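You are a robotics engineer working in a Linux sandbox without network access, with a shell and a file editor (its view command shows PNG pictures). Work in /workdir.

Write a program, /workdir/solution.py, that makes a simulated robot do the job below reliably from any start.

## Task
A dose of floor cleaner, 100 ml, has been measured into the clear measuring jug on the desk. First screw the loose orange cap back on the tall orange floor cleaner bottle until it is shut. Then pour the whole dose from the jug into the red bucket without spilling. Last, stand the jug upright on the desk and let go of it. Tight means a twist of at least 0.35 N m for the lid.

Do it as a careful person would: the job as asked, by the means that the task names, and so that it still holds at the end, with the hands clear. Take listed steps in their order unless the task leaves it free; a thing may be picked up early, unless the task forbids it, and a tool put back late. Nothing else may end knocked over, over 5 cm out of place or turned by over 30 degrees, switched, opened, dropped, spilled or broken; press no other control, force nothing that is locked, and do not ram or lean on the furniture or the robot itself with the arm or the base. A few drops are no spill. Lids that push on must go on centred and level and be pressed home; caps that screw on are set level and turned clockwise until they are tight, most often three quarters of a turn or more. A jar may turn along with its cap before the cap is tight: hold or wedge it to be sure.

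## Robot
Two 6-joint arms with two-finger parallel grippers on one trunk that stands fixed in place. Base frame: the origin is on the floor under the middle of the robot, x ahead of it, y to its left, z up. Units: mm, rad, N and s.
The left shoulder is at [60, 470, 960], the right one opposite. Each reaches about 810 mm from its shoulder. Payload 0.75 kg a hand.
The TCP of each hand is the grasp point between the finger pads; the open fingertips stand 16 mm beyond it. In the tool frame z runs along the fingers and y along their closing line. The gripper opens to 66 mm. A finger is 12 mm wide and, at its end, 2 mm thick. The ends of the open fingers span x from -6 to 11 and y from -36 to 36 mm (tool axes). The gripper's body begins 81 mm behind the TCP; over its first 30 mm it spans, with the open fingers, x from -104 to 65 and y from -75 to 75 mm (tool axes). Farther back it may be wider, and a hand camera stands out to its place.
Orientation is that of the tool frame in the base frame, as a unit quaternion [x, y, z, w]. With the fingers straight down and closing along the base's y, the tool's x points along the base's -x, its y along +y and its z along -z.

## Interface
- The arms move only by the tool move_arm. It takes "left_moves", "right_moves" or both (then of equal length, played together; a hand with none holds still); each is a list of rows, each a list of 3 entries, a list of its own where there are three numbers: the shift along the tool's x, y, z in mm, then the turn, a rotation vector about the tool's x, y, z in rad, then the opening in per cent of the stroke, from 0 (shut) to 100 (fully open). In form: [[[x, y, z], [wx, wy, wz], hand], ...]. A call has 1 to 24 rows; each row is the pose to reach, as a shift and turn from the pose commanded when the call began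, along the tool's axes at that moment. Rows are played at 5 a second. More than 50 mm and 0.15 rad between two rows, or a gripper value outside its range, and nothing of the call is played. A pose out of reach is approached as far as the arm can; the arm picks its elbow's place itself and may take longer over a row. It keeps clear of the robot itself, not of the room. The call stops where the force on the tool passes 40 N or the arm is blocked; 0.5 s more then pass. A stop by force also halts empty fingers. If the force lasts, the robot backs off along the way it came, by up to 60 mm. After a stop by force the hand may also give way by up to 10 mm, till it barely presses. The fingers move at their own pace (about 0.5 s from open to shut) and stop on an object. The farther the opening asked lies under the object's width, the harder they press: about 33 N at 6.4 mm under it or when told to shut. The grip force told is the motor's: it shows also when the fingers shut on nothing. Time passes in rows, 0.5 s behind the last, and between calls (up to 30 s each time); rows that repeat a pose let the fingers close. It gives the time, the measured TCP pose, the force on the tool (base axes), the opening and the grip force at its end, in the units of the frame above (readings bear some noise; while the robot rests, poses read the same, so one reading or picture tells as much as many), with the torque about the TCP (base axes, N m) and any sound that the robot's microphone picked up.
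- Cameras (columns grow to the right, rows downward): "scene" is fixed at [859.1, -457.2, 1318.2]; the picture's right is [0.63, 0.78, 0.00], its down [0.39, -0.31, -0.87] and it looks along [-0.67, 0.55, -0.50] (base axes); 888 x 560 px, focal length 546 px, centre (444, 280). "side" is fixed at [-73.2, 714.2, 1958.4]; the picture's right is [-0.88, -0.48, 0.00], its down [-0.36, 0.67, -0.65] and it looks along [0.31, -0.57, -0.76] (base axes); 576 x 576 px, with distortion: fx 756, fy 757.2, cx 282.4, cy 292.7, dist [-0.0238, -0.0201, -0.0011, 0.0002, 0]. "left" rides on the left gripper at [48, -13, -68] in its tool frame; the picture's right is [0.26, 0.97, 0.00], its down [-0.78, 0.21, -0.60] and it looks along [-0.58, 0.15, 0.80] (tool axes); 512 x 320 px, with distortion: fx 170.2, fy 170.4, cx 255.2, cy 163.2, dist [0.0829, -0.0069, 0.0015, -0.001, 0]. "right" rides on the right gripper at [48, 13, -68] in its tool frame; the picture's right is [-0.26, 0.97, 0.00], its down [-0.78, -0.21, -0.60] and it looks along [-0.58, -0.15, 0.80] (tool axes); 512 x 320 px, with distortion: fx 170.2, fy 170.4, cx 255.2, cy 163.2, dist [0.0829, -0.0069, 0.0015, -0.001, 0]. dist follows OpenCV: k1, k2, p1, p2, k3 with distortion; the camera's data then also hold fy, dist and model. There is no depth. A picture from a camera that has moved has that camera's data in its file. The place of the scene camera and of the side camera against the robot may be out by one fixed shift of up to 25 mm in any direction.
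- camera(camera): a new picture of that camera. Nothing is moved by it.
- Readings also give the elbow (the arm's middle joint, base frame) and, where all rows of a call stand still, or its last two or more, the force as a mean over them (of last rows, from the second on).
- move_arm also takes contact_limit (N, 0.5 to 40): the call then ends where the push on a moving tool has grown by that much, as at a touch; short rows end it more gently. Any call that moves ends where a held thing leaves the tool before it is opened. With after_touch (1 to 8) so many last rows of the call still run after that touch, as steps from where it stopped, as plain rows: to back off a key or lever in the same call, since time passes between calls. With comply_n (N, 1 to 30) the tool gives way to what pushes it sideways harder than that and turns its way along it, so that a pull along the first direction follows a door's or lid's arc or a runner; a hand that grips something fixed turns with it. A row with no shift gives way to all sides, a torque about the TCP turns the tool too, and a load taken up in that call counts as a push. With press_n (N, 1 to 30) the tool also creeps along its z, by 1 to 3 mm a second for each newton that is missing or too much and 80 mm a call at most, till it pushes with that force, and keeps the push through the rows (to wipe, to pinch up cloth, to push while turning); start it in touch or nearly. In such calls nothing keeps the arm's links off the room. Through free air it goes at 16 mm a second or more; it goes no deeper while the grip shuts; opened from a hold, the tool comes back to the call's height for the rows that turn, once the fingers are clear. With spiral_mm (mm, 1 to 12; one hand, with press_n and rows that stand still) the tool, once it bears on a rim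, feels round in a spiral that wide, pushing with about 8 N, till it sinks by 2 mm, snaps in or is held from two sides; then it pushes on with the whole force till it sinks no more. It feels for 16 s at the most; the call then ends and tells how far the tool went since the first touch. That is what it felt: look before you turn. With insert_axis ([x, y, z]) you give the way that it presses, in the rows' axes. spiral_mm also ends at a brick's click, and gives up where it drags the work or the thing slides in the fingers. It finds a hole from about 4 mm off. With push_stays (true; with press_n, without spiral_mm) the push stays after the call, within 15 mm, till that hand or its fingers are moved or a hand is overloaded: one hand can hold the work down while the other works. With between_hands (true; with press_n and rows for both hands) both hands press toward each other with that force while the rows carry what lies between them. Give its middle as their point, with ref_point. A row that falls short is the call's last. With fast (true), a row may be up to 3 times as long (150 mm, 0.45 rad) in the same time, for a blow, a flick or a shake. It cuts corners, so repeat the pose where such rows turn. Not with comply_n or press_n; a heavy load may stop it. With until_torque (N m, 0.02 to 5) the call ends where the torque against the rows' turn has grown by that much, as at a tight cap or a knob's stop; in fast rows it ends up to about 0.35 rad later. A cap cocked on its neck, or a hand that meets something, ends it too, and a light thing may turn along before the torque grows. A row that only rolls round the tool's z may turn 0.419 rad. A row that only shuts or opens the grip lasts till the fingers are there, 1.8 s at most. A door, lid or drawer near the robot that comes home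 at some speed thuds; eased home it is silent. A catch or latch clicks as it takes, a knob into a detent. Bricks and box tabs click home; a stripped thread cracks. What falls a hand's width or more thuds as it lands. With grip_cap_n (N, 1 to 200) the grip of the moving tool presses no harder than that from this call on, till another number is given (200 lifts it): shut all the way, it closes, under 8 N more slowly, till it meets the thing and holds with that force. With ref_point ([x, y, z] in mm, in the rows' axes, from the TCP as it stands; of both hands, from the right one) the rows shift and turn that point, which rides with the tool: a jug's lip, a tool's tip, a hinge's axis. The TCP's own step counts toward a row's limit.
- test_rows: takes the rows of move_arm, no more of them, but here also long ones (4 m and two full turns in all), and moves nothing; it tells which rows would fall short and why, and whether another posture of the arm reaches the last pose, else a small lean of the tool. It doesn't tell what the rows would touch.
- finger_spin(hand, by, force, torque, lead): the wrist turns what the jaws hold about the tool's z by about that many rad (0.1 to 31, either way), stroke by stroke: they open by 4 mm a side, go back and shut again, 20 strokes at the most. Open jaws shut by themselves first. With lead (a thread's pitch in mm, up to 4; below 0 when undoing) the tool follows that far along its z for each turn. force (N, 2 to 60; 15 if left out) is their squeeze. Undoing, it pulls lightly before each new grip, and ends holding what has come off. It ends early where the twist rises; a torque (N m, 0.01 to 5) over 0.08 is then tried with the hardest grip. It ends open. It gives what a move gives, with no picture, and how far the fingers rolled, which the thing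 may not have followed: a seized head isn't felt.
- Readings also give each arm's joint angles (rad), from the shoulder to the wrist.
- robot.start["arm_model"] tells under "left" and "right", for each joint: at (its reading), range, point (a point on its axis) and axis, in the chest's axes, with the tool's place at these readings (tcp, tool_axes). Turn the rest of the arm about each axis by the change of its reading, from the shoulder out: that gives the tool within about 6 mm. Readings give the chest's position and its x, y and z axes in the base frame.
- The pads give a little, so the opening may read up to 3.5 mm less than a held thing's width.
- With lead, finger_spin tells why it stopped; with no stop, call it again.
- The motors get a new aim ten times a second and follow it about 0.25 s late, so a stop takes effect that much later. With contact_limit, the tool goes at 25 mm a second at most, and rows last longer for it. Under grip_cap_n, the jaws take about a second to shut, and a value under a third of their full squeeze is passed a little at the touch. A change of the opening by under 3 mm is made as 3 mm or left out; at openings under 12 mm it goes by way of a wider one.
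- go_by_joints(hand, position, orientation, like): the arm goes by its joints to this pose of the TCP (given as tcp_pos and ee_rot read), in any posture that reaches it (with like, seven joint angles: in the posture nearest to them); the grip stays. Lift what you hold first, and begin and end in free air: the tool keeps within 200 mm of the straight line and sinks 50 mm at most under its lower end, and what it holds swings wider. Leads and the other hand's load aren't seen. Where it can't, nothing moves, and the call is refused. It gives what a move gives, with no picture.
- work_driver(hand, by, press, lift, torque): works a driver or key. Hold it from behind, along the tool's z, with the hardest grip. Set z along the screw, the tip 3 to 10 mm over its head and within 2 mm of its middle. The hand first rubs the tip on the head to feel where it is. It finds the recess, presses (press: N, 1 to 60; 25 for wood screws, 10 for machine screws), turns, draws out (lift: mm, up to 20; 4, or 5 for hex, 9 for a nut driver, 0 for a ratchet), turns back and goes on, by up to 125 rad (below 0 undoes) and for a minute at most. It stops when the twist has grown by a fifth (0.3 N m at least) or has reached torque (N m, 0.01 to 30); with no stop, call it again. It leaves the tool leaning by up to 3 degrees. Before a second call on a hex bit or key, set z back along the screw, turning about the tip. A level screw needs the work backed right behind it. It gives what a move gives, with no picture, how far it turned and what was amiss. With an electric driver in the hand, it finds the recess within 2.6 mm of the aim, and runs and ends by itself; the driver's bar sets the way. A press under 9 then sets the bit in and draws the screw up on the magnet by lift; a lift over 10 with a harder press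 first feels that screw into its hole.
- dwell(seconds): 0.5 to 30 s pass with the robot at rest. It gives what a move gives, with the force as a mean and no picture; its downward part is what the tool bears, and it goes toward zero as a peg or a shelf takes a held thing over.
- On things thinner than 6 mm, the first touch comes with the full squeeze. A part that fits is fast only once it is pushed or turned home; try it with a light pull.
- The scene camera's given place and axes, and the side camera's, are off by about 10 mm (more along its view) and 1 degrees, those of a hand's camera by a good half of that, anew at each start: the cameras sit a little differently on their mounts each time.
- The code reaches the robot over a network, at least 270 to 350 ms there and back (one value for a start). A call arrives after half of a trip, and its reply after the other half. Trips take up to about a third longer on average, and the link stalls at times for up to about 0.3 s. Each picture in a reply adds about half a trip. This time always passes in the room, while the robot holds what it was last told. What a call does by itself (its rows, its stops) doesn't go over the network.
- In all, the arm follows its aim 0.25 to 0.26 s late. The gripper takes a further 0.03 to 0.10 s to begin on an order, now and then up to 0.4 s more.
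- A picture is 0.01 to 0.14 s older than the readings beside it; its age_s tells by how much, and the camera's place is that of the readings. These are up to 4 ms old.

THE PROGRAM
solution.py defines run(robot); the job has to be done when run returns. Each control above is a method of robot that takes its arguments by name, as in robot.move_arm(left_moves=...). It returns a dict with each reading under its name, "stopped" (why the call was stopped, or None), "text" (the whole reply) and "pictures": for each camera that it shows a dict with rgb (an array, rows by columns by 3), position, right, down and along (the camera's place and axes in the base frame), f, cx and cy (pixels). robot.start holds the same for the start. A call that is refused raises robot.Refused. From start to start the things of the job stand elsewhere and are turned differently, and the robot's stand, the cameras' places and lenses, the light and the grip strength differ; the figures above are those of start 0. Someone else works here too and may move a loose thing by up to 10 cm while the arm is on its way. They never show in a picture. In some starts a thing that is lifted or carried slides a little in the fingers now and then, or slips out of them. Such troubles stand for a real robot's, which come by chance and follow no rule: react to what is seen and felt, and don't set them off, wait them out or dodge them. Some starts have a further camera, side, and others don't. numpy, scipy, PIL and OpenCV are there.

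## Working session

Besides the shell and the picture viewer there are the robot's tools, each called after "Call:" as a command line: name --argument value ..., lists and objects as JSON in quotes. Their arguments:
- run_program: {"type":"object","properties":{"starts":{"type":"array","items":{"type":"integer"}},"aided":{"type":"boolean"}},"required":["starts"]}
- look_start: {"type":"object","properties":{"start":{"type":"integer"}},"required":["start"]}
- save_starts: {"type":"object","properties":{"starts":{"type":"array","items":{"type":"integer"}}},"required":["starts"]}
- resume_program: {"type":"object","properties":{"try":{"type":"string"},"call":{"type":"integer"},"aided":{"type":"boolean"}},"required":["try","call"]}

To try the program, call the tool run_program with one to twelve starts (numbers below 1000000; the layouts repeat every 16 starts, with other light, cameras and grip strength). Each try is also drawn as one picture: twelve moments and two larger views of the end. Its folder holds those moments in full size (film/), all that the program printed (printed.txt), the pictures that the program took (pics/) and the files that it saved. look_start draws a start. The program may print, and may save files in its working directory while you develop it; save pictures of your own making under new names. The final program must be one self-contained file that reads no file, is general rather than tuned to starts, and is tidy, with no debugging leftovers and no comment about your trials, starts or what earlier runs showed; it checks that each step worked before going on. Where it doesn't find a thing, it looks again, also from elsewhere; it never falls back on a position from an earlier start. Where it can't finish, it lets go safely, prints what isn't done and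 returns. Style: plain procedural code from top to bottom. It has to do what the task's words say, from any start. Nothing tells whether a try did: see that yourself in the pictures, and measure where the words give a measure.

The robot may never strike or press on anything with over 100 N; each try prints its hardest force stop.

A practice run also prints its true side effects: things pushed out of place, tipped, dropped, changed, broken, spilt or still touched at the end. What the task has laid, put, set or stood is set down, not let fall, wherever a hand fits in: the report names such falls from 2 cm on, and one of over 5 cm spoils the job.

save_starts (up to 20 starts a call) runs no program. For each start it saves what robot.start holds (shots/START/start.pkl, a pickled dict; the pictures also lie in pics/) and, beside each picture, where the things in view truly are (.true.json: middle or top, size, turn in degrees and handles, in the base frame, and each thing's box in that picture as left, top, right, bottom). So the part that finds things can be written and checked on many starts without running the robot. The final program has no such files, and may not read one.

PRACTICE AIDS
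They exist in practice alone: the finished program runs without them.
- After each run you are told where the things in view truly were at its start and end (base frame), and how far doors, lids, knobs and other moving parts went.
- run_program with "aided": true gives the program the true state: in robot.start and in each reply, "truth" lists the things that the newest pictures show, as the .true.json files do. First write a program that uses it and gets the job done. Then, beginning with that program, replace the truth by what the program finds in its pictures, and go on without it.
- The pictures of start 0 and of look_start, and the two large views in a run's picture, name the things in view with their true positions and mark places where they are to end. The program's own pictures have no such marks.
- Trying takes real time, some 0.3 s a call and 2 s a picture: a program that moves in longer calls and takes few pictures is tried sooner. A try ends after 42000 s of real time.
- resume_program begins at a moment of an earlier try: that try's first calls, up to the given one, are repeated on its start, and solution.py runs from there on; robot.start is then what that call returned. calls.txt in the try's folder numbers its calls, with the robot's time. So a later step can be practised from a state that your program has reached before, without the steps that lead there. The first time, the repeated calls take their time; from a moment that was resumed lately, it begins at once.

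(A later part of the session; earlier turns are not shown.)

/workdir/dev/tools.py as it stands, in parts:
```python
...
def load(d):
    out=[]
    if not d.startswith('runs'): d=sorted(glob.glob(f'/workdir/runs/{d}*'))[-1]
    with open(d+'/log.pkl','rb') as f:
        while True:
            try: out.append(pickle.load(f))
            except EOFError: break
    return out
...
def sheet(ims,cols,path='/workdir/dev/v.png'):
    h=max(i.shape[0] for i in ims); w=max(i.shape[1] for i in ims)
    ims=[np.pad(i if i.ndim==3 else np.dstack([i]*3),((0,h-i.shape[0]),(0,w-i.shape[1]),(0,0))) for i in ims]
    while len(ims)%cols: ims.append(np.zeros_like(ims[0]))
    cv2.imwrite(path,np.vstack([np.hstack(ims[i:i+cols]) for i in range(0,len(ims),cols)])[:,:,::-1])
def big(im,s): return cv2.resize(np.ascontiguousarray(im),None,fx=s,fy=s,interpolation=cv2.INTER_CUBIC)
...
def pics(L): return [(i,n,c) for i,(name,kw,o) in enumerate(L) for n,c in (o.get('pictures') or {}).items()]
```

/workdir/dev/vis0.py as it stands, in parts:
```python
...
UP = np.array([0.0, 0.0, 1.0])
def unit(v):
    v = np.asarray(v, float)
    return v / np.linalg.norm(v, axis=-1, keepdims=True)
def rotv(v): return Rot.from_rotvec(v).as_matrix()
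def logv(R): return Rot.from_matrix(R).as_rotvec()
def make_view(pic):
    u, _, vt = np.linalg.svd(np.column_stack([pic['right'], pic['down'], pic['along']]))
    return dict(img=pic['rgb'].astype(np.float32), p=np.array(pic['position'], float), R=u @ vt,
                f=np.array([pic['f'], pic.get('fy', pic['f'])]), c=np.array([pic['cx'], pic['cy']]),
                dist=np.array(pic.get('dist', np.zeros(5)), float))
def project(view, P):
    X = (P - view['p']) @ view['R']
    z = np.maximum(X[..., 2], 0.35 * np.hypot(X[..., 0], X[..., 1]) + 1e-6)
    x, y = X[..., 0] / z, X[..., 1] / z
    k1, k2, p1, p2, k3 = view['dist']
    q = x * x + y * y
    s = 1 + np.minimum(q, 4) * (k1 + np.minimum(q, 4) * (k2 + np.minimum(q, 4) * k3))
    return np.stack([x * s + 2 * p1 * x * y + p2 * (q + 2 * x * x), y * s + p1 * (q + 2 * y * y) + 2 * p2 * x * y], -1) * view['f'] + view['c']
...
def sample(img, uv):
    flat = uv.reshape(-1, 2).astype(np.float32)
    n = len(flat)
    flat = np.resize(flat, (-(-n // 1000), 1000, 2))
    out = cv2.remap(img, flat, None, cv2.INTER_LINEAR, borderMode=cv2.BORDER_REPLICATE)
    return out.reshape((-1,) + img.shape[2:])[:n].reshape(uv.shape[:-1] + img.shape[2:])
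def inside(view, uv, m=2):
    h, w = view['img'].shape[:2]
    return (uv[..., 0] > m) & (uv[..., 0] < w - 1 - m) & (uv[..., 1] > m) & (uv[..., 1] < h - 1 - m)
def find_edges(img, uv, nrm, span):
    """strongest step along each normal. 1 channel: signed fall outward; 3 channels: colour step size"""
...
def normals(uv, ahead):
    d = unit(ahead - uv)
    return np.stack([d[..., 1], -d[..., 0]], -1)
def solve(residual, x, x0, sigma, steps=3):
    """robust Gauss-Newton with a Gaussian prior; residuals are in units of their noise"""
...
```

View /workdir/dev/v.png

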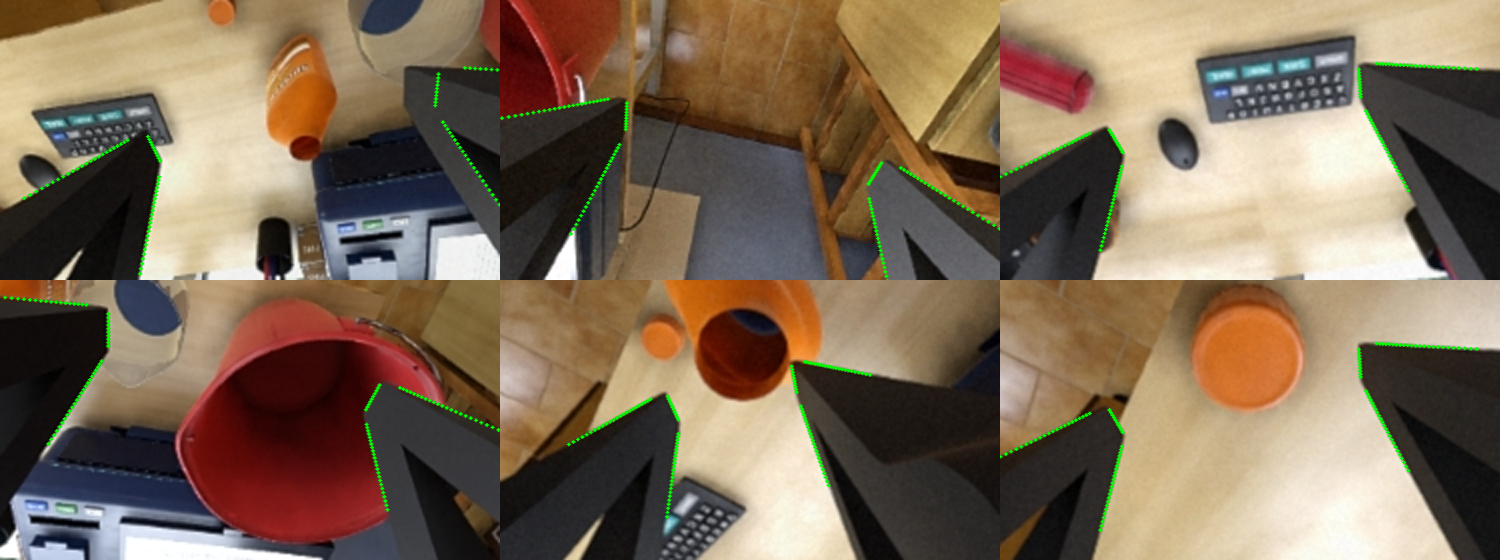

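```bash
cd /workdir && cat >> dev/vis0.py <<'EOF'
SIDE = {'right': 1, 'left': -1}
SHOULDER = {'right': np.array([60., -470, 960]), 'left': np.array([60., 470, 960])}
UPPER, FORE, HAND, CRANK = 305.9, 300.0, 199.7, 0.196
LOW = np.array([-3.054, -1.815, 0.196, -3.054, -1.832, -3.054]); HIGH = np.array([3.054, 1.221, 3.106, 3.054, 2.199, 3.054])
def rot_y(a): return np.array([[np.cos(a), 0, np.sin(a)], [0, 1, 0], [-np.sin(a), 0, np.cos(a)]])
def rot_z(a): return np.array([[np.cos(a), -np.sin(a), 0], [np.sin(a), np.cos(a), 0], [0, 0, 1]])
def forward(hand, q):
    s = SIDE[hand]
    turn = rot_z(s * q[0])
    elbow = SHOULDER[hand] + UPPER * turn @ rot_y(q[1] + CRANK) @ UP
    fore = turn @ rot_y(q[1] + q[2])
    wrist = elbow + FORE * fore[:, 2]
    R = fore @ rot_z(s * q[3]) @ rot_y(q[4]) @ rot_z(s * q[5])
    return wrist + HAND * R[:, 2], R
def wrap(a): return (a + np.pi) % (2 * np.pi) - np.pi
def inverse(hand, p, R, like=np.array([0, 0, 1.5, 0, 1.5, 0])):
    s = SIDE[hand]
    d = p - HAND * R[:, 2] - SHOULDER[hand]
    n = min(np.linalg.norm(d), UPPER + FORE - 1e-6)
    bend = np.arccos((n * n - UPPER ** 2 - FORE ** 2) / (2 * UPPER * FORE))
    q0 = np.arctan2(d[1], d[0])
    q1 = np.arctan2(np.hypot(d[0], d[1]), d[2]) - np.arctan2(FORE * np.sin(bend), UPPER + FORE * np.cos(bend)) - CRANK
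    M = (rot_z(q0) @ rot_y(q1 + bend + CRANK)).T @ R
    a, b, c = np.arctan2(M[1, 2], M[0, 2]), np.arccos(np.clip(M[2, 2], -1, 1)), np.arctan2(M[2, 1], -M[2, 0])
    both = [np.array([s * q0, q1, bend + CRANK, s * wrap(a + k * np.pi), (-1) ** k * b, s * wrap(c + k * np.pi)]) for k in (0, 1)]
    return min(both, key=lambda q: abs(q[3] - like[3]) + abs(q[4] - like[4]))
def joints(r, hand): return np.delete(r[hand + '_joint angles'], 2)
EOF
cat > dev/db.py <<'EOF'
import sys; sys.path.insert(0,'/workdir/dev')
from tools import *
from vis0 import *
L=load(sys.argv[1]); C={}; Q={}
for h in SIDE: C[h]=(np.array(L[0][2][h+'_tcp_pos']),Rot.from_quat(L[0][2][h+'_ee_rot']).as_matrix()); Q[h]=joints(L[0][2],h)
for name,kw,o in L[1:]:
    if name=='go_by_joints': h=kw['hand']; C[h]=(np.array(kw['position']),Rot.from_quat(kw['orientation']).as_matrix())
    elif name=='move_arm':
        h='left' if 'left_moves' in kw else 'right'; row=kw[h+'_moves'][-1]; p,R=C[h]; C[h]=(p+R@row[0],R@rotv(row[1]))
    else: continue
    q=joints(o,h); qc=inverse(h,*C[h],q)
    print(h[0],'moved',np.round((q-Q[h])*1000).astype(int),'lag',np.round((qc-q)*1000).astype(int),'fk',forward(h,q)[0]-o[h+'_tcp_pos']); Q[h]=q
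EOF
python3 dev/db.py 003
```

```text
r moved [ 807  293  -18   -2 -269   -1] lag [  1   2 -13   2  -3   4] fk [-0.07 -0.02  0.52]
r moved [ 115  527 -530    0    7  115] lag [  1  -1 -19   2   3   4] fk [-0.29 -0.39  0.21]
r moved [  2   2 -16   0   5   0] lag [  0  -4 -17   4   2   6] fk [-0.34  0.12  0.2 ]
r moved [ 0  0 -7  4  4  5] lag [  0  -7 -13   1  -3   3] fk [-0.3   0.06  0.09]
r moved [  0   4   7  -2  -6 794] lag [-1 -7 -3  0  0  5] fk [-0.28  0.16  0.23]
r moved [0 0 0 0 0 2] lag [ -1 -13  -5   1  -1   7] fk [-0.18  0.16  0.43]
r moved [0 0 0 0 2 4] lag [ -1 -19  -8   0  -2   5] fk [-0.32  0.14  0.44]
r moved [  0   1   0  -3   0 795] lag [-1 -8 -3  3 -2  4] fk [-0.12  0.52  0.05]
r moved [0 0 0 5 0 6] lag [ -1 -13  -7   0  -3   1] fk [-0.41  0.42 -0.05]
r moved [ 0  0  0  0 -5  0] lag [ -1 -19  -9   0   0   0] fk [-0.51  0.12 -0.06]
r moved [-112 -397  607    0 -185 -112] lag [ -6 -34   6  -2  -5  -7] fk [-0.16  0.63  0.03]
r moved [ -7 -23   2   0   0  -5] lag [ -3 -34   6  -2  -8  -6] fk [0.07 0.08 0.3 ]
r moved [ 0 -7  2  0 -2 -9] lag [ -3 -35   5  -1  -8   0] fk [-0.56  0.13  0.04]
r moved [  40  162  206   -2 -368   40] lag [-3 -3 -4  0  2  3] fk [-0.28  0.14  0.12]
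r moved [ 0  2  0  0 -2  5] lag [-5 -8 -6  2  5 -2] fk [0.   0.54 0.04]
r moved [-3  0  2  0  2  0] lag [ -5 -11 -12   3   6  -4] fk [-0.35 -0.14 -0.58]
r moved [   0  188  101    0 -297    0] lag [ 0  1 -8  0  6 -2] fk [-0.14  0.36  0.16]
r moved [ 0  6  0  0  5 -3] lag [  0  -4 -15   1   5  -2] fk [-0.25  0.49 -0.15]
r moved [ 0  0 -4  0  0  0] lag [  1  -6 -17   1   5  -1] fk [0.05 0.52 0.49]
r moved [ -28 -335 -378    2  749  -26] lag [ -8 -35 -17  -2   7  -9] fk [-0.17  0.11 -0.43]
r moved [ -7 -23 -13  -2   9 -13] lag [ -6 -33 -17   0   3  -4] fk [-0.43  0.26 -0.03]
r moved [ 0 -5 -8  0  0  0] lag [ -6 -36 -12   0   2  -1] fk [0.13 0.05 0.43]
r moved [ -512  -383   254     2   145 -1307] lag [ -9 -27   6  -2   1  -9] fk [-0.22  0.02  0.28]
l moved [  84  220  106    0 -331   84] lag [ 4 -1 -2 -2 -2  4] fk [-0.26 -0.45 -0.08]
l moved [   2    0  339    0 -295    0] lag [  2 -42  -7  -2  -1   4] fk [-0.51 -0.    0.43]
l moved [  0 -28   2  -2  -2   0] lag [  3 -41 -18   1   3   5] fk [-0.37 -0.27  0.05]
l moved [  0  -4 -16   0   7   0] lag [  5 -44 -12   1   0   7] fk [-0.15  0.03  0.02]
l moved [   2   49  217    0 -269    2] lag [ 0 -3  5  0 -8  2] fk [-0.09 -0.    0.12]
l moved [  -40  -251   373    38  -377 -1260] lag [ -4 -44   8   7 -12  -6] fk [-0.1   0.45 -0.75]
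l moved [ -6 -32   7  14  -9 -12] lag [ -2 -41   4  -1  -8   1] fk [ 0.1  -0.05  0.38]
l moved [-3 -8  2  2 -1 -6] lag [  2 -41   2  -7  -9  10] fk [-0.37  0.02 -0.33]
```

```bash
cd /workdir && cat >> dev/vis0.py <<'EOF'
def jacobian(hand, q):
    p, R = forward(hand, q)
    moved = [forward(hand, q + d) for d in 1e-5 * np.eye(6)]
    return np.array([np.r_[(a - p) / 1000, logv(b @ R.T)] for a, b in moved]).T / 1e-5
EOF
cat > dev/db2.py <<'EOF'
import sys; sys.path.insert(0,'/workdir/dev')
from tools import *
from vis0 import *
D={'left':[],'right':[]}
for run in sys.argv[1:]:
  L=load(run); C={}; Q={}
  for h in SIDE: C[h]=(np.array(L[0][2][h+'_tcp_pos']),Rot.from_quat(L[0][2][h+'_ee_rot']).as_matrix()); Q[h]=joints(L[0][2],h)
  for name,kw,o in L[1:]:
    if name=='go_by_joints': h=kw['hand']; C[h]=(np.array(kw['position']),Rot.from_quat(kw['orientation']).as_matrix())
    elif name=='move_arm':
        h='left' if 'left_moves' in kw else 'right'; row=kw[h+'_moves'][-1]; p,R=C[h]; C[h]=(p+R@row[0],R@rotv(row[1]))
    else: continue
    q=joints(o,h); qc=inverse(h,*C[h],q)
    D[h].append(np.r_[qc-q,jacobian(h,q).T@np.r_[o[h+'_force'],o[h+'_wrist_torque']],q-Q[h]]); Q[h]=q
for h in D:
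    A=np.array(D[h])
    for j in range(6):
        k,b=np.polyfit(A[:,j],A[:,6+j],1); up=A[:,12+j]>.02; dn=A[:,12+j]<-.02
        print(h,j,'kp %.1f  tau0 %.2f  res %.3f'%(k,b,np.std(A[:,6+j]-k*A[:,j]-b)),'up',A[up,6+j][:7],'dn',A[dn,6+j][:7])
EOF
python3 dev/db2.py 002 003
```

```text
left 0 kp -111.6  tau0 0.13  res 0.216 up [-0.43 -0.11] dn [0.69]
left 1 kp -78.9  tau0 -2.78  res 1.156 up [-2.26 -2.68 -2.58] dn [1.94 0.69 0.03]
left 2 kp -112.2  tau0 -3.02  res 1.678 up [-1.88 -5.43 -2.26 -1.91 -5.98 -2.2  -4.35] dn []
left 3 kp 7.3  tau0 -0.02  res 0.178 up [0.26] dn []
left 4 kp 39.3  tau0 -1.60  res 1.473 up [] dn [-0.26 -3.74 -0.1  -0.05 -4.34 -0.19 -2.77]
left 5 kp -0.1  tau0 -0.00  res 0.020 up [ 0.   -0.01] dn [-0.02]
right 0 kp -23.5  tau0 -0.08  res 0.201 up [-0.23 -0.07 -0.23 -0.37 -0.16] dn [ 0.46 -0.14  0.08  0.17  0.14]
right 1 kp -44.9  tau0 -0.36  res 1.823 up [ 1.45 -2.47  3.03  0.39  2.82 -1.9  -2.54] dn [ 2.81 -0.43 -0.51 -0.47  3.25  3.21 -0.42]
right 2 kp -348.9  tau0 -2.25  res 1.967 up [-2.73 -4.36 -4.95 -1.   -2.44 -4.47] dn [5.45 2.43 6.9  7.   2.87]
right 3 kp -27.0  tau0 -0.02  res 0.128 up [] dn []
right 4 kp 128.9  tau0 0.29  res 2.124 up [-0.17  4.33 -2.8  -0.16 -2.89] dn [ 3.38 -0.42  2.29 -3.25  0.35 -0.36]
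right 5 kp -4.3  tau0 -0.01  res 0.027 up [-0.05 -0.03 -0.03 -0.06 -0.06 -0.04] dn [0.05 0.03 0.03 0.02 0.01]
```

```bash
cd /workdir && for mode in A B C; do echo $mode; python3 - <<EOF
s=open('dev/db2.py').read()
s=s.replace("jacobian(h,q).T@np.r_[o[h+'_force'],o[h+'_wrist_torque']]","tq(h,q,np.array(o[h+'_force']),np.array(o[h+'_wrist_torque']))")
s=s.replace("D={'left'","""def tq(h,q,F,T):
    J=jacobian(h,q); p,R=forward(h,q); arm=R[:,2]*0.1997
    if '$mode'=='A': return J.T@np.r_[F,T-np.cross(arm,F)]
    if '$mode'=='B': return np.r_[(J.T@np.r_[F,-np.cross(arm,F)])[:3],(J.T@np.r_[0*F,T])[3:]]
    if '$mode'=='C': return np.r_[(J.T@np.r_[F,0*T])[:3],(J.T@np.r_[0*F,T])[3:]]
D={'left'""").replace("for h in D:","for h in ['right']:")
import sys; sys.argv=['','002','003']; exec(s)
EOF
done
```

```text
A
right 0 kp -24.1  tau0 -0.07  res 0.203 up [-0.24 -0.08 -0.23 -0.37 -0.16] dn [ 0.48 -0.14  0.09  0.18  0.15]
right 1 kp -141.3  tau0 -2.03  res 0.542 up [-1.5  -1.66 -1.69 -1.5  -2.17 -2.05 -1.77] dn [2.66 1.96 2.69 3.28 3.01 3.33 2.05]
right 2 kp -149.8  tau0 -0.98  res 1.023 up [-1.93 -1.96 -1.75 -1.16 -1.68 -2.  ] dn [2.5  2.27 2.18 2.01 2.64]
right 3 kp -10.9  tau0 0.00  res 0.047 up [] dn []
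right 4 kp -31.9  tau0 0.03  res 0.297 up [-0.33 -0.39 -0.4  -0.39 -0.42] dn [ 0.43  0.38  0.4  -0.05  0.19  0.4 ]
right 5 kp -4.3  tau0 -0.01  res 0.027 up [-0.05 -0.03 -0.03 -0.06 -0.06 -0.04] dn [0.05 0.03 0.03 0.02 0.01]
B
right 0 kp -29.5  tau0 -0.10  res 0.217 up [-0.29 -0.11 -0.28 -0.4  -0.2 ] dn [ 0.53 -0.11  0.12  0.21  0.16]
right 1 kp -148.8  tau0 -2.16  res 0.550 up [-1.93 -2.05 -1.3  -1.9  -1.75 -2.24 -2.18] dn [2.99 2.36 2.74 3.01 3.41 3.38 2.47]
right 2 kp -160.1  tau0 -1.09  res 1.199 up [-2.32 -1.56 -1.7  -1.35 -2.08 -1.58] dn [2.07 2.6  2.57 2.43 3.03]
right 3 kp -10.9  tau0 0.00  res 0.047 up [] dn []
right 4 kp -31.9  tau0 0.03  res 0.297 up [-0.33 -0.39 -0.4  -0.39 -0.42] dn [ 0.43  0.38  0.4  -0.05  0.19  0.4 ]
right 5 kp -4.3  tau0 -0.01  res 0.027 up [-0.05 -0.03 -0.03 -0.06 -0.06 -0.04] dn [0.05 0.03 0.03 0.02 0.01]
C
right 0 kp -29.0  tau0 -0.10  res 0.216 up [-0.28 -0.1  -0.28 -0.4  -0.2 ] dn [ 0.51 -0.11  0.11  0.2   0.15]
right 1 kp -52.4  tau0 -0.50  res 2.045 up [ 1.02 -2.85  3.42 -0.01  3.24 -2.09 -2.94] dn [ 3.14 -0.03 -0.46 -0.73  3.64  3.26  0.  ]
right 2 kp -359.2  tau0 -2.36  res 2.115 up [-3.12 -3.96 -4.9  -1.2  -2.85 -4.05] dn [5.02 2.75 7.29 7.42 3.26]
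right 3 kp -10.9  tau0 0.00  res 0.047 up [] dn []
right 4 kp -31.9  tau0 0.03  res 0.297 up [-0.33 -0.39 -0.4  -0.39 -0.42] dn [ 0.43  0.38  0.4  -0.05  0.19  0.4 ]
right 5 kp -4.3  tau0 -0.01  res 0.027 up [-0.05 -0.03 -0.03 -0.06 -0.06 -0.04] dn [0.05 0.03 0.03 0.02 0.01]
```

```bash
cd /workdir && cat > dev/mot.py <<'EOF'

import pickle
np.set_printoptions(precision=2, suppress=True, linewidth=170)
class Log:
    def __init__(self, robot):
        self.r = robot; self.start = robot.start; self.Refused = robot.Refused; self.n = 0
        self.f = open('log.pkl', 'wb'); pickle.dump(('start', {}, robot.start), self.f)
    def __getattr__(self, name):
        fn = getattr(self.r, name)
        def call(**kw):
            out = fn(**kw); self.n += 1
            pickle.dump((name, kw, out), self.f); self.f.flush()
            return out
        return call

def tool_frame(z, x):
    z = unit(z); x = unit(np.asarray(x, float) - z * np.dot(x, z))
    return np.column_stack([x, np.cross(z, x), z])
def down_frame(yaw, lean=0.0):
    return rot_z(yaw) @ rot_y(np.pi - lean)

def new_arm(robot, hand):
    arm = dict(robot=robot, hand=hand, grip=100.0, mount=np.zeros(6),
               lag_up=np.array([3, 0, 5, 2, 4, 4]) / 1000, lag_down=np.array([-5, -36, -17, -2, -6, -6]) / 1000)
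    take(arm, robot.start)
    arm['cmd'] = arm['p'], arm['R']
    return arm
def take(arm, reply):
    h = arm['hand']
    arm.update(p=np.array(reply[h + '_tcp_pos'], float), R=Rot.from_quat(reply[h + '_ee_rot']).as_matrix(), q=joints(reply, h),
               width=reply[h + '_gripper_width'], force=np.array(reply[h + '_force']), torque=np.array(reply[h + '_wrist_torque']),
               stopped=reply['stopped'], reply=reply)
def between(a, b, step, turn):
    w = logv(a[1].T @ b[1])
    n = int(max(1, np.ceil(np.linalg.norm(b[0] - a[0]) / step), np.ceil(np.linalg.norm(w) / turn)))
    return [(a[0] + (b[0] - a[0]) * k / n, a[1] @ rotv(w * k / n)) for k in range(1, n + 1)]
def play(arm, poses, **options):
    way = []
    for pose in poses:
        way += between(way[-1] if way else arm['cmd'], pose, 48, 0.145)
    while way:
        part, way = way[:24], way[24:]
        p0, R0 = arm['cmd']
        rows = [[(R0.T @ (p - p0)).tolist(), logv(R0.T @ R).tolist(), float(arm['grip'])] for p, R in part]
        take(arm, arm['robot'].move_arm(**{arm['hand'] + '_moves': rows}, **options))
        arm['cmd'] = part[-1]
        if arm['stopped']:
            arm['cmd'] = arm['p'], arm['R']
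            return False
    return True
def follow(arm, poses, learn=True, hold=0, **options):
    hand, q = arm['hand'], arm['q']
    lag = inverse(hand, *arm['cmd'], q) - q
    sense, cmds = np.zeros(6), []
    for p, R in poses:
        goal = inverse(hand, p, R, q)
        moving = np.abs(goal - q) > 0.0012
        sense = np.where(moving, np.sign(goal - q), sense)
        lag = np.where(sense > 0, arm['lag_up'], np.where(sense < 0, arm['lag_down'], lag))
        q = np.where(moving, goal, q)
        cmds.append(forward(hand, q + lag))
    ok = play(arm, cmds + cmds[-1:] * hold, **options)
    if ok and learn:
        seen = q + lag - arm['q']
        arm['lag_up'] = np.where(sense > 0, seen, np.maximum(arm['lag_up'], seen))
        arm['lag_down'] = np.where(sense < 0, seen, np.minimum(arm['lag_down'], seen))
    return ok
def glide(arm, p, R, step=30, turn=0.11, tol=None, **options):
    p = np.asarray(p, float)
    ok = follow(arm, between((arm['p'], arm['R']), (p, R), step, turn), **options)
    for _ in range(4 if tol else 0):
        if not ok or np.linalg.norm(arm['p'] - p) < tol: break
        ok = follow(arm, [(p, R)], hold=1)
    return ok
def set_grip(arm, percent, **options):
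    arm['grip'] = percent
    return play(arm, [arm['cmd']] * 2, **options)
def show(tag, arm, p=None):
    r = arm['reply']; h = arm['hand']
    extra = [l for l in r['text'].split('\n') if not l.startswith(('left_', 'right_', 'chest', 't:', 'right joints', 'left joints'))]
    print(tag, '#%d' % arm['robot'].n, 'p', arm['p'] if p is None else arm['p'] - p, 'z', arm['R'][:2, 2] * 57.3, 'q6 %.2f' % arm['q'][5], 'F', arm['force'], 'T', arm['torque'], 'w', arm['width'], 'g', r[h + '_grip_force'], arm['stopped'] or '', ' | '.join(extra))

MOUNT = {h: (np.array([47.55, 12.55 * s, -68.0]),
             np.array([[-0.2564 * s, 0.9666, 0], [-0.7757, -0.2057 * s, -0.5966], [-0.5767, -0.153 * s, 0.8025]]).T) for h, s in SIDE.items()}
def finger_edges(half=33.0):
    pts, ahead = [], []
    for s in (-1, 1):
        back, mid, front = np.array([[8.9, s * (half + 1.9), 12.4], [8.9, s * (half + .15), 12.4], [-0.9, s * (half + .15), 12.4]])
        for a, b, n in ((back + [6.6, s * 11.7, -30], back, 24), (mid, front, 12), (front, front + [-9.9, s * 2.4, -30], 24)):
            p = a + (b - a) * np.linspace(0.12, 0.88, n)[:, None]
            pts.append(p); ahead.append(p - s * unit(b - a))
    return np.vstack(pts), np.vstack(ahead)
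def mounted(view, hand, x):
    return dict(view, p=MOUNT[hand][0] + x[:3], R=rotv(x[3:]) @ MOUNT[hand][1])
def fit_mount(views, hand):
    pts, ahead = finger_edges()
    v0 = mounted(views[0], hand, np.zeros(6))
    nrm = normals(project(v0, pts), project(v0, ahead))
    light = np.sqrt(np.mean([v['img'].max(2) for v in views], 0))
    a = np.arange(-16, 16.1, 1.33)
    grid = np.stack(np.meshgrid(a, a, a), -1).reshape(-1, 3)
    uv = project(v0, pts[::2] - grid[:, None])
    score = np.clip(sample(light, uv + 3 * nrm[::2]) - sample(light, uv - 3 * nrm[::2]), -2, 3).mean(1)
    x = np.r_[grid[score.argmax()], 0, 0, 0]
    for span in (6, 4, 2, 2):
        hit, step = find_edges(-light ** 2, project(mounted(v0, hand, x), pts), nrm, span)
        w = np.clip((step - 8) / 25, 0, 1) / 0.3
        miss = lambda x: ((project(mounted(v0, hand, x), pts) - hit) * nrm).sum(1)
        x = solve(lambda x: w * miss(x), x, np.zeros(6), [5, 5, 5, .008, .008, .008])
    return x, np.mean((np.abs(miss(x)) < 0.7) & (w > 0))
def true_view(view, hand, mount):
    tool = view['R'] @ MOUNT[hand][1].T
    u, _, vt = np.linalg.svd(tool @ rotv(mount[3:]) @ MOUNT[hand][1])
    return dict(view, p=view['p'] + tool @ mount[:3], R=u @ vt)
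def snap(arm, calibrate=False):
    view = make_view(arm['robot'].camera(camera=arm['hand'])['pictures'][arm['hand']])
    if calibrate:
        arm['mount'], good = fit_mount([view], arm['hand']); print('mount', arm['mount'], good)
    return true_view(view, arm['hand'], arm['mount'])
def ring(r, z=0.0, n=72):
    a = np.arange(n) * 2 * np.pi / n
    return np.column_stack([r * np.cos(a), r * np.sin(a), np.full(n, z)])
def silhouette(view, P, n=90):
    """n evenly spread points of the convex outline of P: mixing weights (n x len P) and outward normals"""
    uv = project(view, P)
    k = cv2.convexHull(uv.astype(np.float32), returnPoints=False, clockwise=False)[:, 0]
    k = np.r_[k, k[0]]
    length = np.r_[0, np.cumsum(np.linalg.norm(np.diff(uv[k], axis=0), axis=1))]
    s = (np.arange(n) + 0.5) / n * length[-1]
    i = np.searchsorted(length, s) - 1
    t = (s - length[i]) / (length[i + 1] - length[i])
    mix = np.zeros((n, len(P)))
    mix[np.arange(n), k[i]] = 1 - t
    mix[np.arange(n), k[i + 1]] += t
    return mix, normals(uv[k[i]], uv[k[i + 1]])
def fit_solid(view, shape, x, sigma, spans, img=None, x0=None):
    x0 = np.array(x, float) if x0 is None else x0
    for span in spans:
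        mix, nrm = silhouette(view, shape(x))
        uv = project(view, mix @ shape(x))
        hit, step = find_edges(view['img'] if img is None else img, uv, nrm, span)
        w = np.clip((step - 6) / 15, 0, 1) * inside(view, uv) / 0.3
        miss = lambda x: ((project(view, mix @ shape(x)) - hit) * nrm).sum(1)
        x = solve(lambda x: w * miss(x), x, x0, sigma)
    return x, np.mean((np.abs(miss(x)) < 0.7) & (w > 0))
CAP = np.vstack([ring(19, 0), ring(19, 22), ring(17.5, 24)])
def fit_cap(view, c):
    return fit_solid(view, lambda x: CAP + x, c, [20, 20, 15], (12, 8, 4, 2, 2), view['img'][..., 0] - view['img'][..., 1])
def fit_mouth(view, c):
    return fit_solid(view, lambda x: ring(17.5) + x, c, [20, 20, 15], (12, 8, 4, 2, 2), -view['img'][..., :2].mean(2))
EOF
cat > dev/e3.py <<'EOF'
def run(robot):
    robot = Log(robot)
    A = new_arm(robot, 'right')
    R = down_frame(-1.6)
    glide(A, [320, -200, 1050], R); show('a', A)
    c = np.array([320., -180, 730])
    glide(A, c + [0, -5, 80], R, tol=1); show('b', A, c + [0, -5, 80])
    c, g = fit_cap(snap(A, True), c); print('cap', c, g)
    glide(A, c + [0, 0, 45], R, tol=1); show('c', A, c + [0, 0, 45])
    c, g = fit_cap(snap(A, True), c); print('cap', c, g)
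    glide(A, c + [0, 0, 19], R, tol=1); show('d', A, c + [0, 0, 19])
    print('cap', fit_cap(snap(A), c))
    set_grip(A, 0); show('shut', A)
    snap(A)
    glide(A, c + [0, -10, 60], R); show('lift', A); snap(A)
    glide(A, c + [0, -10, 310], R); show('lift', A); snap(A)
    m = np.array([357., -79, 978])
    R = down_frame(1.05 + 2.6)
    for y in (-0.6, 0.4, 1.4, 2.4): glide(A, c + [0, -10, 310], down_frame(y))
    glide(A, m + [-10, -15, 65], R, tol=1); show('over', A); snap(A)
    glide(A, m + [0, 0, 65], R, tol=1); show('over', A); snap(A)
    for y in (2.6, 1.6, 0.6, -0.4, -1.4):
        glide(A, m + [0, 0, 65], down_frame(y), tol=1); snap(A)
    for y in (0.6, 2.6): glide(A, m + [0, 0, 65], down_frame(y))
    glide(A, m + [0, 0, 40], R, tol=1); show('over', A); snap(A)
EOF
cat dev/vis0.py dev/mot.py dev/e3.py > solution.py
```

```text
(no output)
```

Call:
run_program --starts '[1]'

```text
start 1: the program ran to its end; ended at 98 s after 64 calls; force stops 0; side effects: floor cleaner/cap is still touched; picture: runs/004_start1/film.png
truly, at the start (base frame, mm): cleaner bottle middle [357.0, -79.0, 854.0], turned 162.0 degrees; measuring jug middle [345.0, 40.0, 802.0], turned 180.0 degrees; bucket middle [414.0, 252.0, 862.0], turned -179.0 degrees; office desk top [400.0, 80.0, 730.0], turned -90.0 degrees; bucket handle middle [411.0, 376.0, 968.0], turned to 93.0 degrees (shut 93.0, open -93.0); keyboard print key middle [431.0, -474.0, 746.0], slid to -0.0 (shut 0.0, open 2.0); keyboard mail key middle [428.0, -526.0, 746.0], slid to -0.0 (shut 0.0, open 2.0); keyboard save key middle [435.0, -422.0, 746.0], slid to -0.0 (shut 0.0, open 2.0); keyboard m key middle [457.0, -477.0, 746.0], slid to -0.0 (shut 0.0, open 2.0); keyboard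 n key middle [458.0, -458.0, 746.0], slid to -0.0 (shut 0.0, open 2.0); keyboard back key middle [455.0, -506.0, 746.0], slid to -0.0 (shut 0.0, open 2.0); keyboard b key middle [460.0, -439.0, 746.0], slid to -0.0 (shut 0.0, open 2.0); keyboard enter key middle [453.0, -534.0, 746.0], slid to -0.0 (shut 0.0, open 2.0); keyboard v key middle [461.0, -420.0, 746.0], slid to -0.0 (shut 0.0, open 2.0); keyboard space key middle [438.0, -370.0, 746.0], slid to -0.0 (shut 0.0, open 2.0); keyboard c key middle [462.0, -401.0, 746.0], slid to -0.0 (shut 0.0, open 2.0)
truly, at the end (base frame, mm): cleaner bottle middle [357.0, -79.0, 854.0], turned 162.0 degrees; measuring jug middle [345.0, 40.0, 802.0], turned 180.0 degrees; bucket middle [414.0, 252.0, 862.0], turned -179.0 degrees; office desk top [400.0, 80.0, 730.0], turned -90.0 degrees; lid middle [354.0, -80.0, 1005.0], turned -148.0 degrees; printer scan key middle [607.0, -62.0, 922.0], slid to -0.0 (shut 0.0, open 2.0); printer copy key middle [607.0, -26.0, 922.0], slid to -0.0 (shut 0.0, open 2.0); printer power key middle [607.0, 10.0, 922.0], slid to -0.0 (shut 0.0, open 2.0); ink hatch middle [696.0, -35.0, 936.0], turned to -0.0 degrees (shut 0.0, open 95.0); bucket handle middle [411.0, 376.0, 968.0], turned to 93.0 degrees (shut 93.0, open -93.0); printer output flap middle [586.0, 135.0, 814.0], turned to 0.0 degrees (shut 0.0, open 90.0); keyboard space key middle [438.0, -370.0, 746.0], slid to -0.0 (shut 0.0, open 2.0); keyboard z key middle [465.0, -363.0, 746.0], slid to -0.0 (shut 0.0, open 2.0); keyboard a key middle [484.0, -360.0, 746.0], slid to -0.0 (shut 0.0, open 2.0); keyboard q key middle [504.0, -358.0, 746.0], slid to -0.0 (shut 0.0, open 2.0); keyboard x key middle [464.0, -382.0, 746.0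], slid to -0.0 (shut 0.0, open 2.0)
truly, parts that move: bucket handle turns from 93 (shut) to -93 (open) degrees: 93 at the start, 93 to 93 on the way, 93 at the end; keyboard print key slides from 0 (shut) to 2 (open) mm: -0 at the start, -0 to -0 on the way, -0 at the end; keyboard mail key slides from 0 (shut) to 2 (open) mm: -0 at the start, -0 to -0 on the way, -0 at the end; keyboard save key slides from 0 (shut) to 2 (open) mm: -0 at the start, -0 to -0 on the way, -0 at the end; keyboard m key slides from 0 (shut) to 2 (open) mm: -0 at the start, -0 to -0 on the way, -0 at the end; keyboard n key slides from 0 (shut) to 2 (open) mm: -0 at the start, -0 to -0 on the way, -0 at the end; keyboard back key slides from 0 (shut) to 2 (open) mm: -0 at the start, -0 to -0 on the way, -0 at the end; keyboard b key slides from 0 (shut) to 2 (open) mm: -0 at the start, -0 to -0 on the way, -0 at the end
a #1 p [ 319.5 -199.2 1054.3] z [ 0.89 -0.09] q6 2.41 F [ -9.7 -11.6  -6.7] T [-0.27  0.34  0.03] w 65.9 g 0.0  
b #6 p [ 0.4  0.2 -0.4] z [0. 0.] q6 2.43 F [10.9 12.7 -5.2] T [-0.32  0.32 -0.05] w 65.9 g 0.1  
mount [-3.11  2.3  -0.23 -0.01 -0.01 -0.01] 1.0
cap [ 321.71 -180.1   734.81] 0.9666666666666667
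c #11 p [-0.31  0.2  -0.11] z [-0.16  0.  ] q6 2.44 F [ 0.6 -0.2 -8.4] T [ 0.   -0.07  0.12] w 65.9 g 0.0  
mount [-3.11  2.29 -0.27 -0.01 -0.01 -0.01] 1.0
cap [ 321.09 -179.35  735.  ] 0.9444444444444444
d #17 p [0.11 0.15 0.7 ] z [ 0.24 -0.08] q6 2.44 F [3.7 3.7 5.3] T [-0.33  0.33 -0.06] w 65.9 g 0.1  
cap (array([ 320.72, -178.8 ,  734.92]), np.float64(0.9111111111111111))
shut #19 p [ 320.3 -179.2  754.2] z [ 0.08 -0.08] q6 2.44 F [-5.7 -6.2  5.2] T [ 0.33 -0.35  0.02] w 37.6 g 33.2  
lift #21 p [ 321.  -188.1  796. ] z [0.08 0.24] q6 2.42 F [ 8.7 10.3 -8.3] T [ 0.27 -0.33  0.02] w 37.6 g 32.8  
lift #23 p [ 317.5 -189.8 1044.4] z [-0.32  0.  ] q6 2.42 F [-1.  -1.1 -8.4] T [ 0.31 -0.18  0.03] w 37.6 g 32.4  
over #31 p [ 346.6  -93.3 1042.7] z [-0.22 -0.06] q6 -2.73 F [ 2.7  3.4 -2. ] T [ 0.06 -0.09  0.01] w 37.6 g 32.6  
over #34 p [ 357.5  -78.6 1042.3] z [ 0.06 -0.22] q6 -2.73 F [-14.2 -19.2 -10.2] T [ 0.23 -0.19  0.  ] w 37.6 g 32.7  
over #63 p [ 356.4  -79.  1017.6] z [0.08 0.14] q6 -2.73 F [14.1 18.5  6. ] T [-0.36  0.16  0.02] w 37.6 g 33.0
```

```bash
cd /workdir && python3 -c "
import sys; sys.path.insert(0,'dev')
from tools import *
L=load('004')
P=[(i,n,c) for i,n,c in pics(L) if i>0]
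print([i for i,_,_ in P])
sheet([big(P[k][2]['rgb'][0:220,120:380],1.6) for k in (2,3,5,6,7,9,11,13)],4)
"
```

```text
[7, 12, 18, 20, 22, 24, 32, 35, 40, 46, 52, 54, 59, 64]
```

View /workdir/dev/v.png

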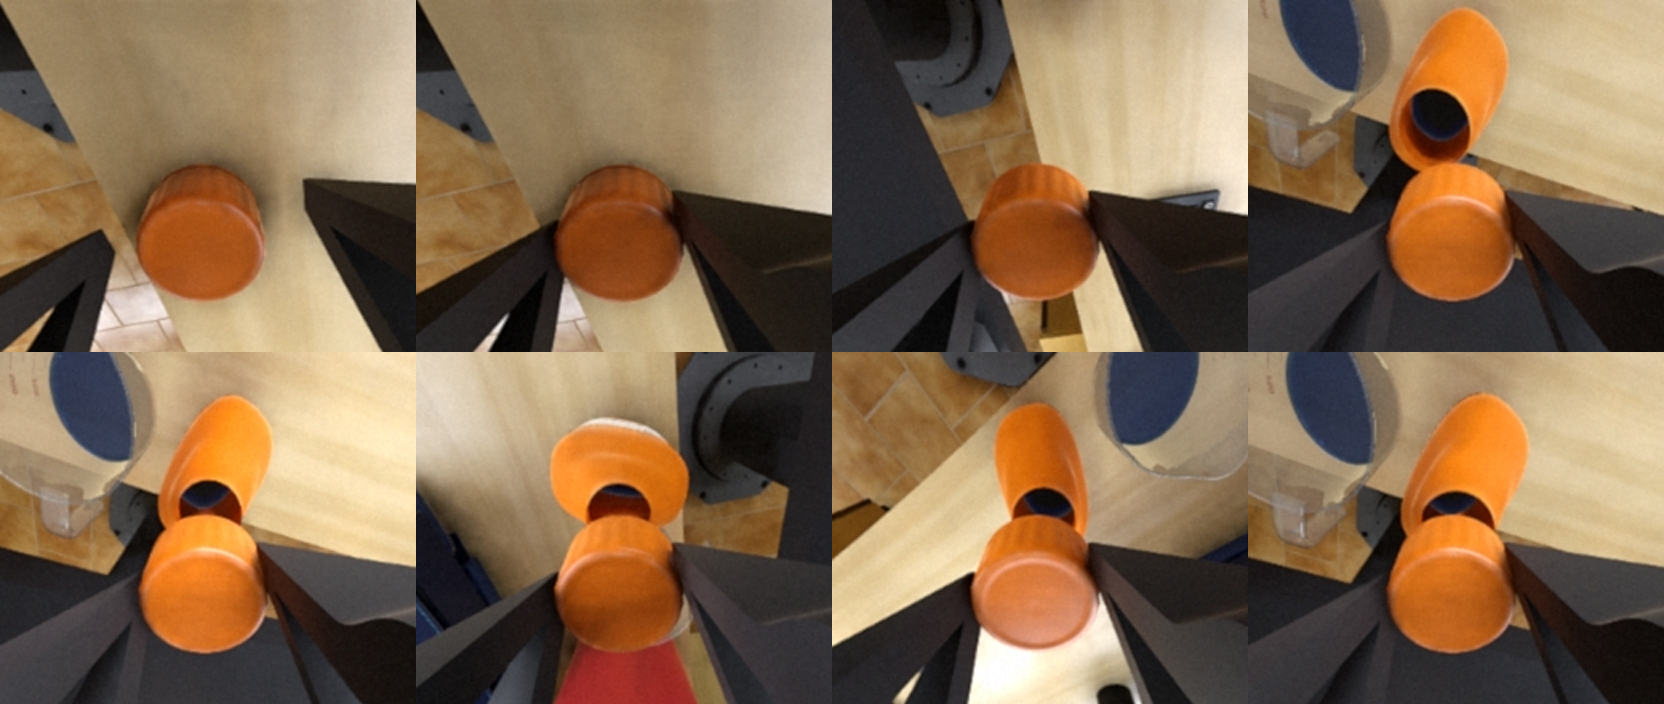

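```bash
cd /workdir && cat > dev/e4.py <<'EOF'
def run(robot):
    robot = Log(robot)
    A = new_arm(robot, 'right'); A['grip'] = 0
    R = down_frame(3.65)
    A['cmd'] = forward('right', A['q'] + [0, 0, 0.004, 0, 0, 0])
    p = np.array([359.4, -78, 1017.])
    glide(A, p, R, tol=0.7); show('a', A)
    for z in (1006, 1000, 994, 988, 984, 980, 976, 972):
        p[2] = z
        glide(A, p, R, learn=z > 1003, hold=1); show('dn %d' % z, A)
    snap(A)
    for k in range(11):
        p0, R0 = A['cmd']
        play(A, [(p0, R0 @ rot_z(0.5))], until_torque=0.5); show('turn', A)
        if k % 3 == 2: snap(A)
        if A['stopped']: break
    snap(A)
EOF
cat dev/vis0.py dev/mot.py dev/e4.py > solution.py
```

```text
(no output)
```

Call:
resume_program --try "004_start1" --call 63

```text
start 1: the program ran to its end; ended at 134 s after 29 calls; force stops 0; side effects: floor cleaner/cap is still touched; picture: runs/005_start1/film.png
truly, at the start (base frame, mm): cleaner bottle middle [357.0, -79.0, 854.0], turned 162.0 degrees; measuring jug middle [345.0, 40.0, 802.0], turned 180.0 degrees; bucket middle [414.0, 252.0, 862.0], turned -179.0 degrees; office desk top [400.0, 80.0, 730.0], turned -90.0 degrees; bucket handle middle [411.0, 376.0, 968.0], turned to 93.0 degrees (shut 93.0, open -93.0); keyboard print key middle [431.0, -474.0, 746.0], slid to -0.0 (shut 0.0, open 2.0); keyboard mail key middle [428.0, -526.0, 746.0], slid to -0.0 (shut 0.0, open 2.0); keyboard save key middle [435.0, -422.0, 746.0], slid to -0.0 (shut 0.0, open 2.0); keyboard m key middle [457.0, -477.0, 746.0], slid to -0.0 (shut 0.0, open 2.0); keyboard n key middle [458.0, -458.0, 746.0], slid to -0.0 (shut 0.0, open 2.0); keyboard back key middle [455.0, -506.0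, 746.0], slid to -0.0 (shut 0.0, open 2.0); keyboard b key middle [460.0, -439.0, 746.0], slid to -0.0 (shut 0.0, open 2.0); keyboard enter key middle [453.0, -534.0, 746.0], slid to -0.0 (shut 0.0, open 2.0); keyboard v key middle [461.0, -420.0, 746.0], slid to -0.0 (shut 0.0, open 2.0); keyboard space key middle [438.0, -370.0, 746.0], slid to -0.0 (shut 0.0, open 2.0); keyboard c key middle [462.0, -401.0, 746.0], slid to -0.0 (shut 0.0, open 2.0)
truly, at the end (base frame, mm): cleaner bottle middle [361.0, -78.0, 854.0], turned 100.0 degrees; measuring jug middle [345.0, 40.0, 802.0], turned 180.0 degrees; bucket middle [414.0, 252.0, 862.0], turned -179.0 degrees; office desk top [400.0, 80.0, 730.0], turned -90.0 degrees; lid middle [361.0, -78.0, 970.0], turned -102.0 degrees; printer scan key middle [607.0, -62.0, 922.0], slid to -0.0 (shut 0.0, open 2.0); printer copy key middle [607.0, -26.0, 922.0], slid to -0.0 (shut 0.0, open 2.0); printer power key middle [607.0, 10.0, 922.0], slid to -0.0 (shut 0.0, open 2.0); ink hatch middle [696.0, -35.0, 936.0], turned to -0.0 degrees (shut 0.0, open 95.0); printer output flap middle [586.0, 135.0, 814.0], turned to 0.0 degrees (shut 0.0, open 90.0); bucket handle middle [411.0, 376.0, 968.0], turned to 93.0 degrees (shut 93.0, open -93.0); keyboard space key middle [438.0, -370.0, 746.0], slid to -0.0 (shut 0.0, open 2.0); keyboard z key middle [465.0, -363.0, 746.0], slid to -0.0 (shut 0.0, open 2.0); keyboard a key middle [484.0, -360.0, 746.0], slid to -0.0 (shut 0.0, open 2.0); keyboard q key middle [504.0, -358.0, 746.0], slid to -0.0 (shut 0.0, open 2.0); keyboard x key middle [464.0, -382.0, 746.0], slid to -0.0 (shut 0.0, open 2.0)
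truly, parts that move: bucket handle turns from 93 (shut) to -93 (open) degrees: 93 at the start, 93 to 93 on the way, 93 at the end; keyboard print key slides from 0 (shut) to 2 (open) mm: -0 at the start, -0 to -0 on the way, -0 at the end; keyboard mail key slides from 0 (shut) to 2 (open) mm: -0 at the start, -0 to -0 on the way, -0 at the end; keyboard save key slides from 0 (shut) to 2 (open) mm: -0 at the start, -0 to -0 on the way, -0 at the end; keyboard m key slides from 0 (shut) to 2 (open) mm: -0 at the start, -0 to -0 on the way, -0 at the end; keyboard n key slides from 0 (shut) to 2 (open) mm: -0 at the start, -0 to -0 on the way, -0 at the end; keyboard back key slides from 0 (shut) to 2 (open) mm: -0 at the start, -0 to -0 on the way, -0 at the end; keyboard b key slides from 0 (shut) to 2 (open) mm: -0 at the start, -0 to -0 on the way, -0 at the end
a #5 p [ 358.6  -79.8 1035.6] z [1.43 1.79] q6 -2.73 F [10.6 14.5  3.5] T [-0.32  0.23 -0.04] w 37.6 g 33.1  
dn 1006 #6 p [ 359.7  -78.5 1006.9] z [0.08 0.14] q6 -2.73 F [2.  3.4 7. ] T [-0.26  0.18 -0.03] w 37.6 g 32.5  
dn 1000 #7 p [360.  -78.1 999.7] z [-0.22 -0.06] q6 -2.73 F [1.  1.  6.9] T [-0.21  0.18  0.01] w 37.6 g 33.0  
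dn 994 #8 p [360.3 -77.7 993.3] z [-0.11 -0.03] q6 -2.73 F [16.6 22.2  6.1] T [-0.32  0.26 -0.04] w 37.6 g 32.8  
dn 988 #9 p [360.1 -78.8 987.8] z [0. 0.] q6 -2.73 F [13.6 18.9  3.7] T [-0.34  0.25 -0.04] w 37.6 g 33.1  
dn 984 #10 p [360.7 -78.9 985.4] z [0.22 0.06] q6 -2.73 F [15.9 19.2  6.5] T [-0.5   0.18  0.05] w 37.6 g 33.2  
dn 980 #11 p [360.1 -77.6 985.1] z [0.53 0.25] q6 -2.73 F [11.2 14.2 19.3] T [-1.02  0.07  0.  ] w 37.6 g 33.7  
dn 976 #12 p [360.1 -77.4 985. ] z [0.61 0.39] q6 -2.73 F [ 5.   8.6 19.2] T [-0.97  0.08 -0.09] w 37.6 g 32.5  
dn 972 #13 p [360.5 -76.6 985. ] z [0.71 0.9 ] q6 -2.73 F [ 8.5 12.7 24.9] T [-1.02  0.15 -0.06] w 37.6 g 33.3  
turn #15 p [361.2 -76.  984.6] z [1.01 1.16] q6 -2.25 F [ 9.  11.7 24.5] T [-0.91  0.07  0.05] w 37.6 g 32.9  
turn #16 p [360.7 -75.6 984.2] z [1.13 1.26] q6 -1.75 F [-1.9 -1.1 14.4] T [-0.13 -0.16  0.09] w 37.6 g 33.3  
turn #17 p [360.6 -75.1 983.7] z [0.91 1.46] q6 -1.25 F [ 0.6  3.1 15.5] T [ 0.18 -0.3   0.07] w 37.6 g 32.5  
turn #19 p [361.2 -75.2 983.4] z [1.15 1.44] q6 -0.75 F [ 9.8 14.9 22.9] T [-0.48 -0.09  0.11] w 37.6 g 33.1  
turn #20 p [361.7 -75.9 983.1] z [1.11 1.43] q6 -0.26 F [ 1.   2.  17.2] T [-0.15 -0.7   0.09] w 37.6 g 33.4  
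turn #21 p [362.2 -76.6 982.9] z [1.18 1.14] q6 0.24 F [-0.2  1.9 15.5] T [-0.2  -0.68  0.08] w 37.6 g 33.2  
turn #23 p [361.9 -77.1 982.6] z [1.06 1.12] q6 0.75 F [ 9.  10.7 21.4] T [-0.61 -0.08  0.07] w 37.6 g 32.9  
turn #24 p [361.3 -76.8 982.1] z [1.   1.11] q6 1.25 F [ 3.4  5.8 15.1] T [-0.39 -0.13  0.1 ] w 37.6 g 32.5  
turn #25 p [360.3 -76.1 981.9] z [0.66 1.21] q6 1.74 F [-4.7 -6.3 10.3] T [-0.13 -0.24  0.15] w 37.6 g 33.2  
turn #27 p [363.3 -77.5 981.2] z [0.76 1.15] q6 2.24 F [-4.4 -6.1 10.3] T [ 0.06 -0.14  0.18] w 37.6 g 32.8  
turn #28 p [362.3 -76.8 980.9] z [0.79 1.04] q6 2.74 F [ 3.9  4.5 14.1] T [-0.09 -0.2   0.22] w 37.6 g 32.6
```

```bash
cd /workdir && sed -n '1,2p;60,95p' runs/005_start1/calls.txt | tr '\n' ';'; cat > dev/e5.py <<'EOF'
def run(robot):
    robot = Log(robot)
    A = new_arm(robot, 'right'); A['grip'] = 0
    for n in (15, 22, 28):
        take(A, robot.move_arm(right_moves=[[[0, 0, 0], [0, 0, 0], 0]] * 8, press_n=n)); show('press %d' % n, A)
    snap(A)
    for k in range(12):
        take(A, robot.move_arm(right_moves=[[[0, 0, 0], [0, 0, 0.1], 0], [[0, 0, 0], [0, 0, 0.2], 0]], press_n=28, until_torque=0.6)); show('turn', A)
        snap(A)
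        if A['stopped']: break
EOF
cat dev/vis0.py dev/mot.py dev/e5.py > solution.py
```

```text
1 3.7 s move_arm;2 6.3 s move_arm;60 88.8 s move_arm;61 93.4 s move_arm;62 96.3 s move_arm;63 97.5 s move_arm;64 98.5 s move_arm;65 99.7 s move_arm;66 100.9 s move_arm;67 102.2 s move_arm;68 103.4 s move_arm;69 104.8 s move_arm;70 106.0 s move_arm;71 107.2 s move_arm;72 108.5 s move_arm;73 109.7 s move_arm;74 110.9 s move_arm;75 112.1 s move_arm;76 113.3 s move_arm;77 113.7 s camera;78 115.4 s move_arm;79 117.0 s move_arm;80 118.6 s move_arm;81 119.0 s camera;82 120.7 s move_arm;83 122.3 s move_arm;84 124.0 s move_arm;85 124.3 s camera;86 126.0 s move_arm;87 127.7 s move_arm;88 129.3 s move_arm;89 129.6 s camera;90 131.3 s move_arm;91 132.9 s move_arm;92 133.2 s camera;
```

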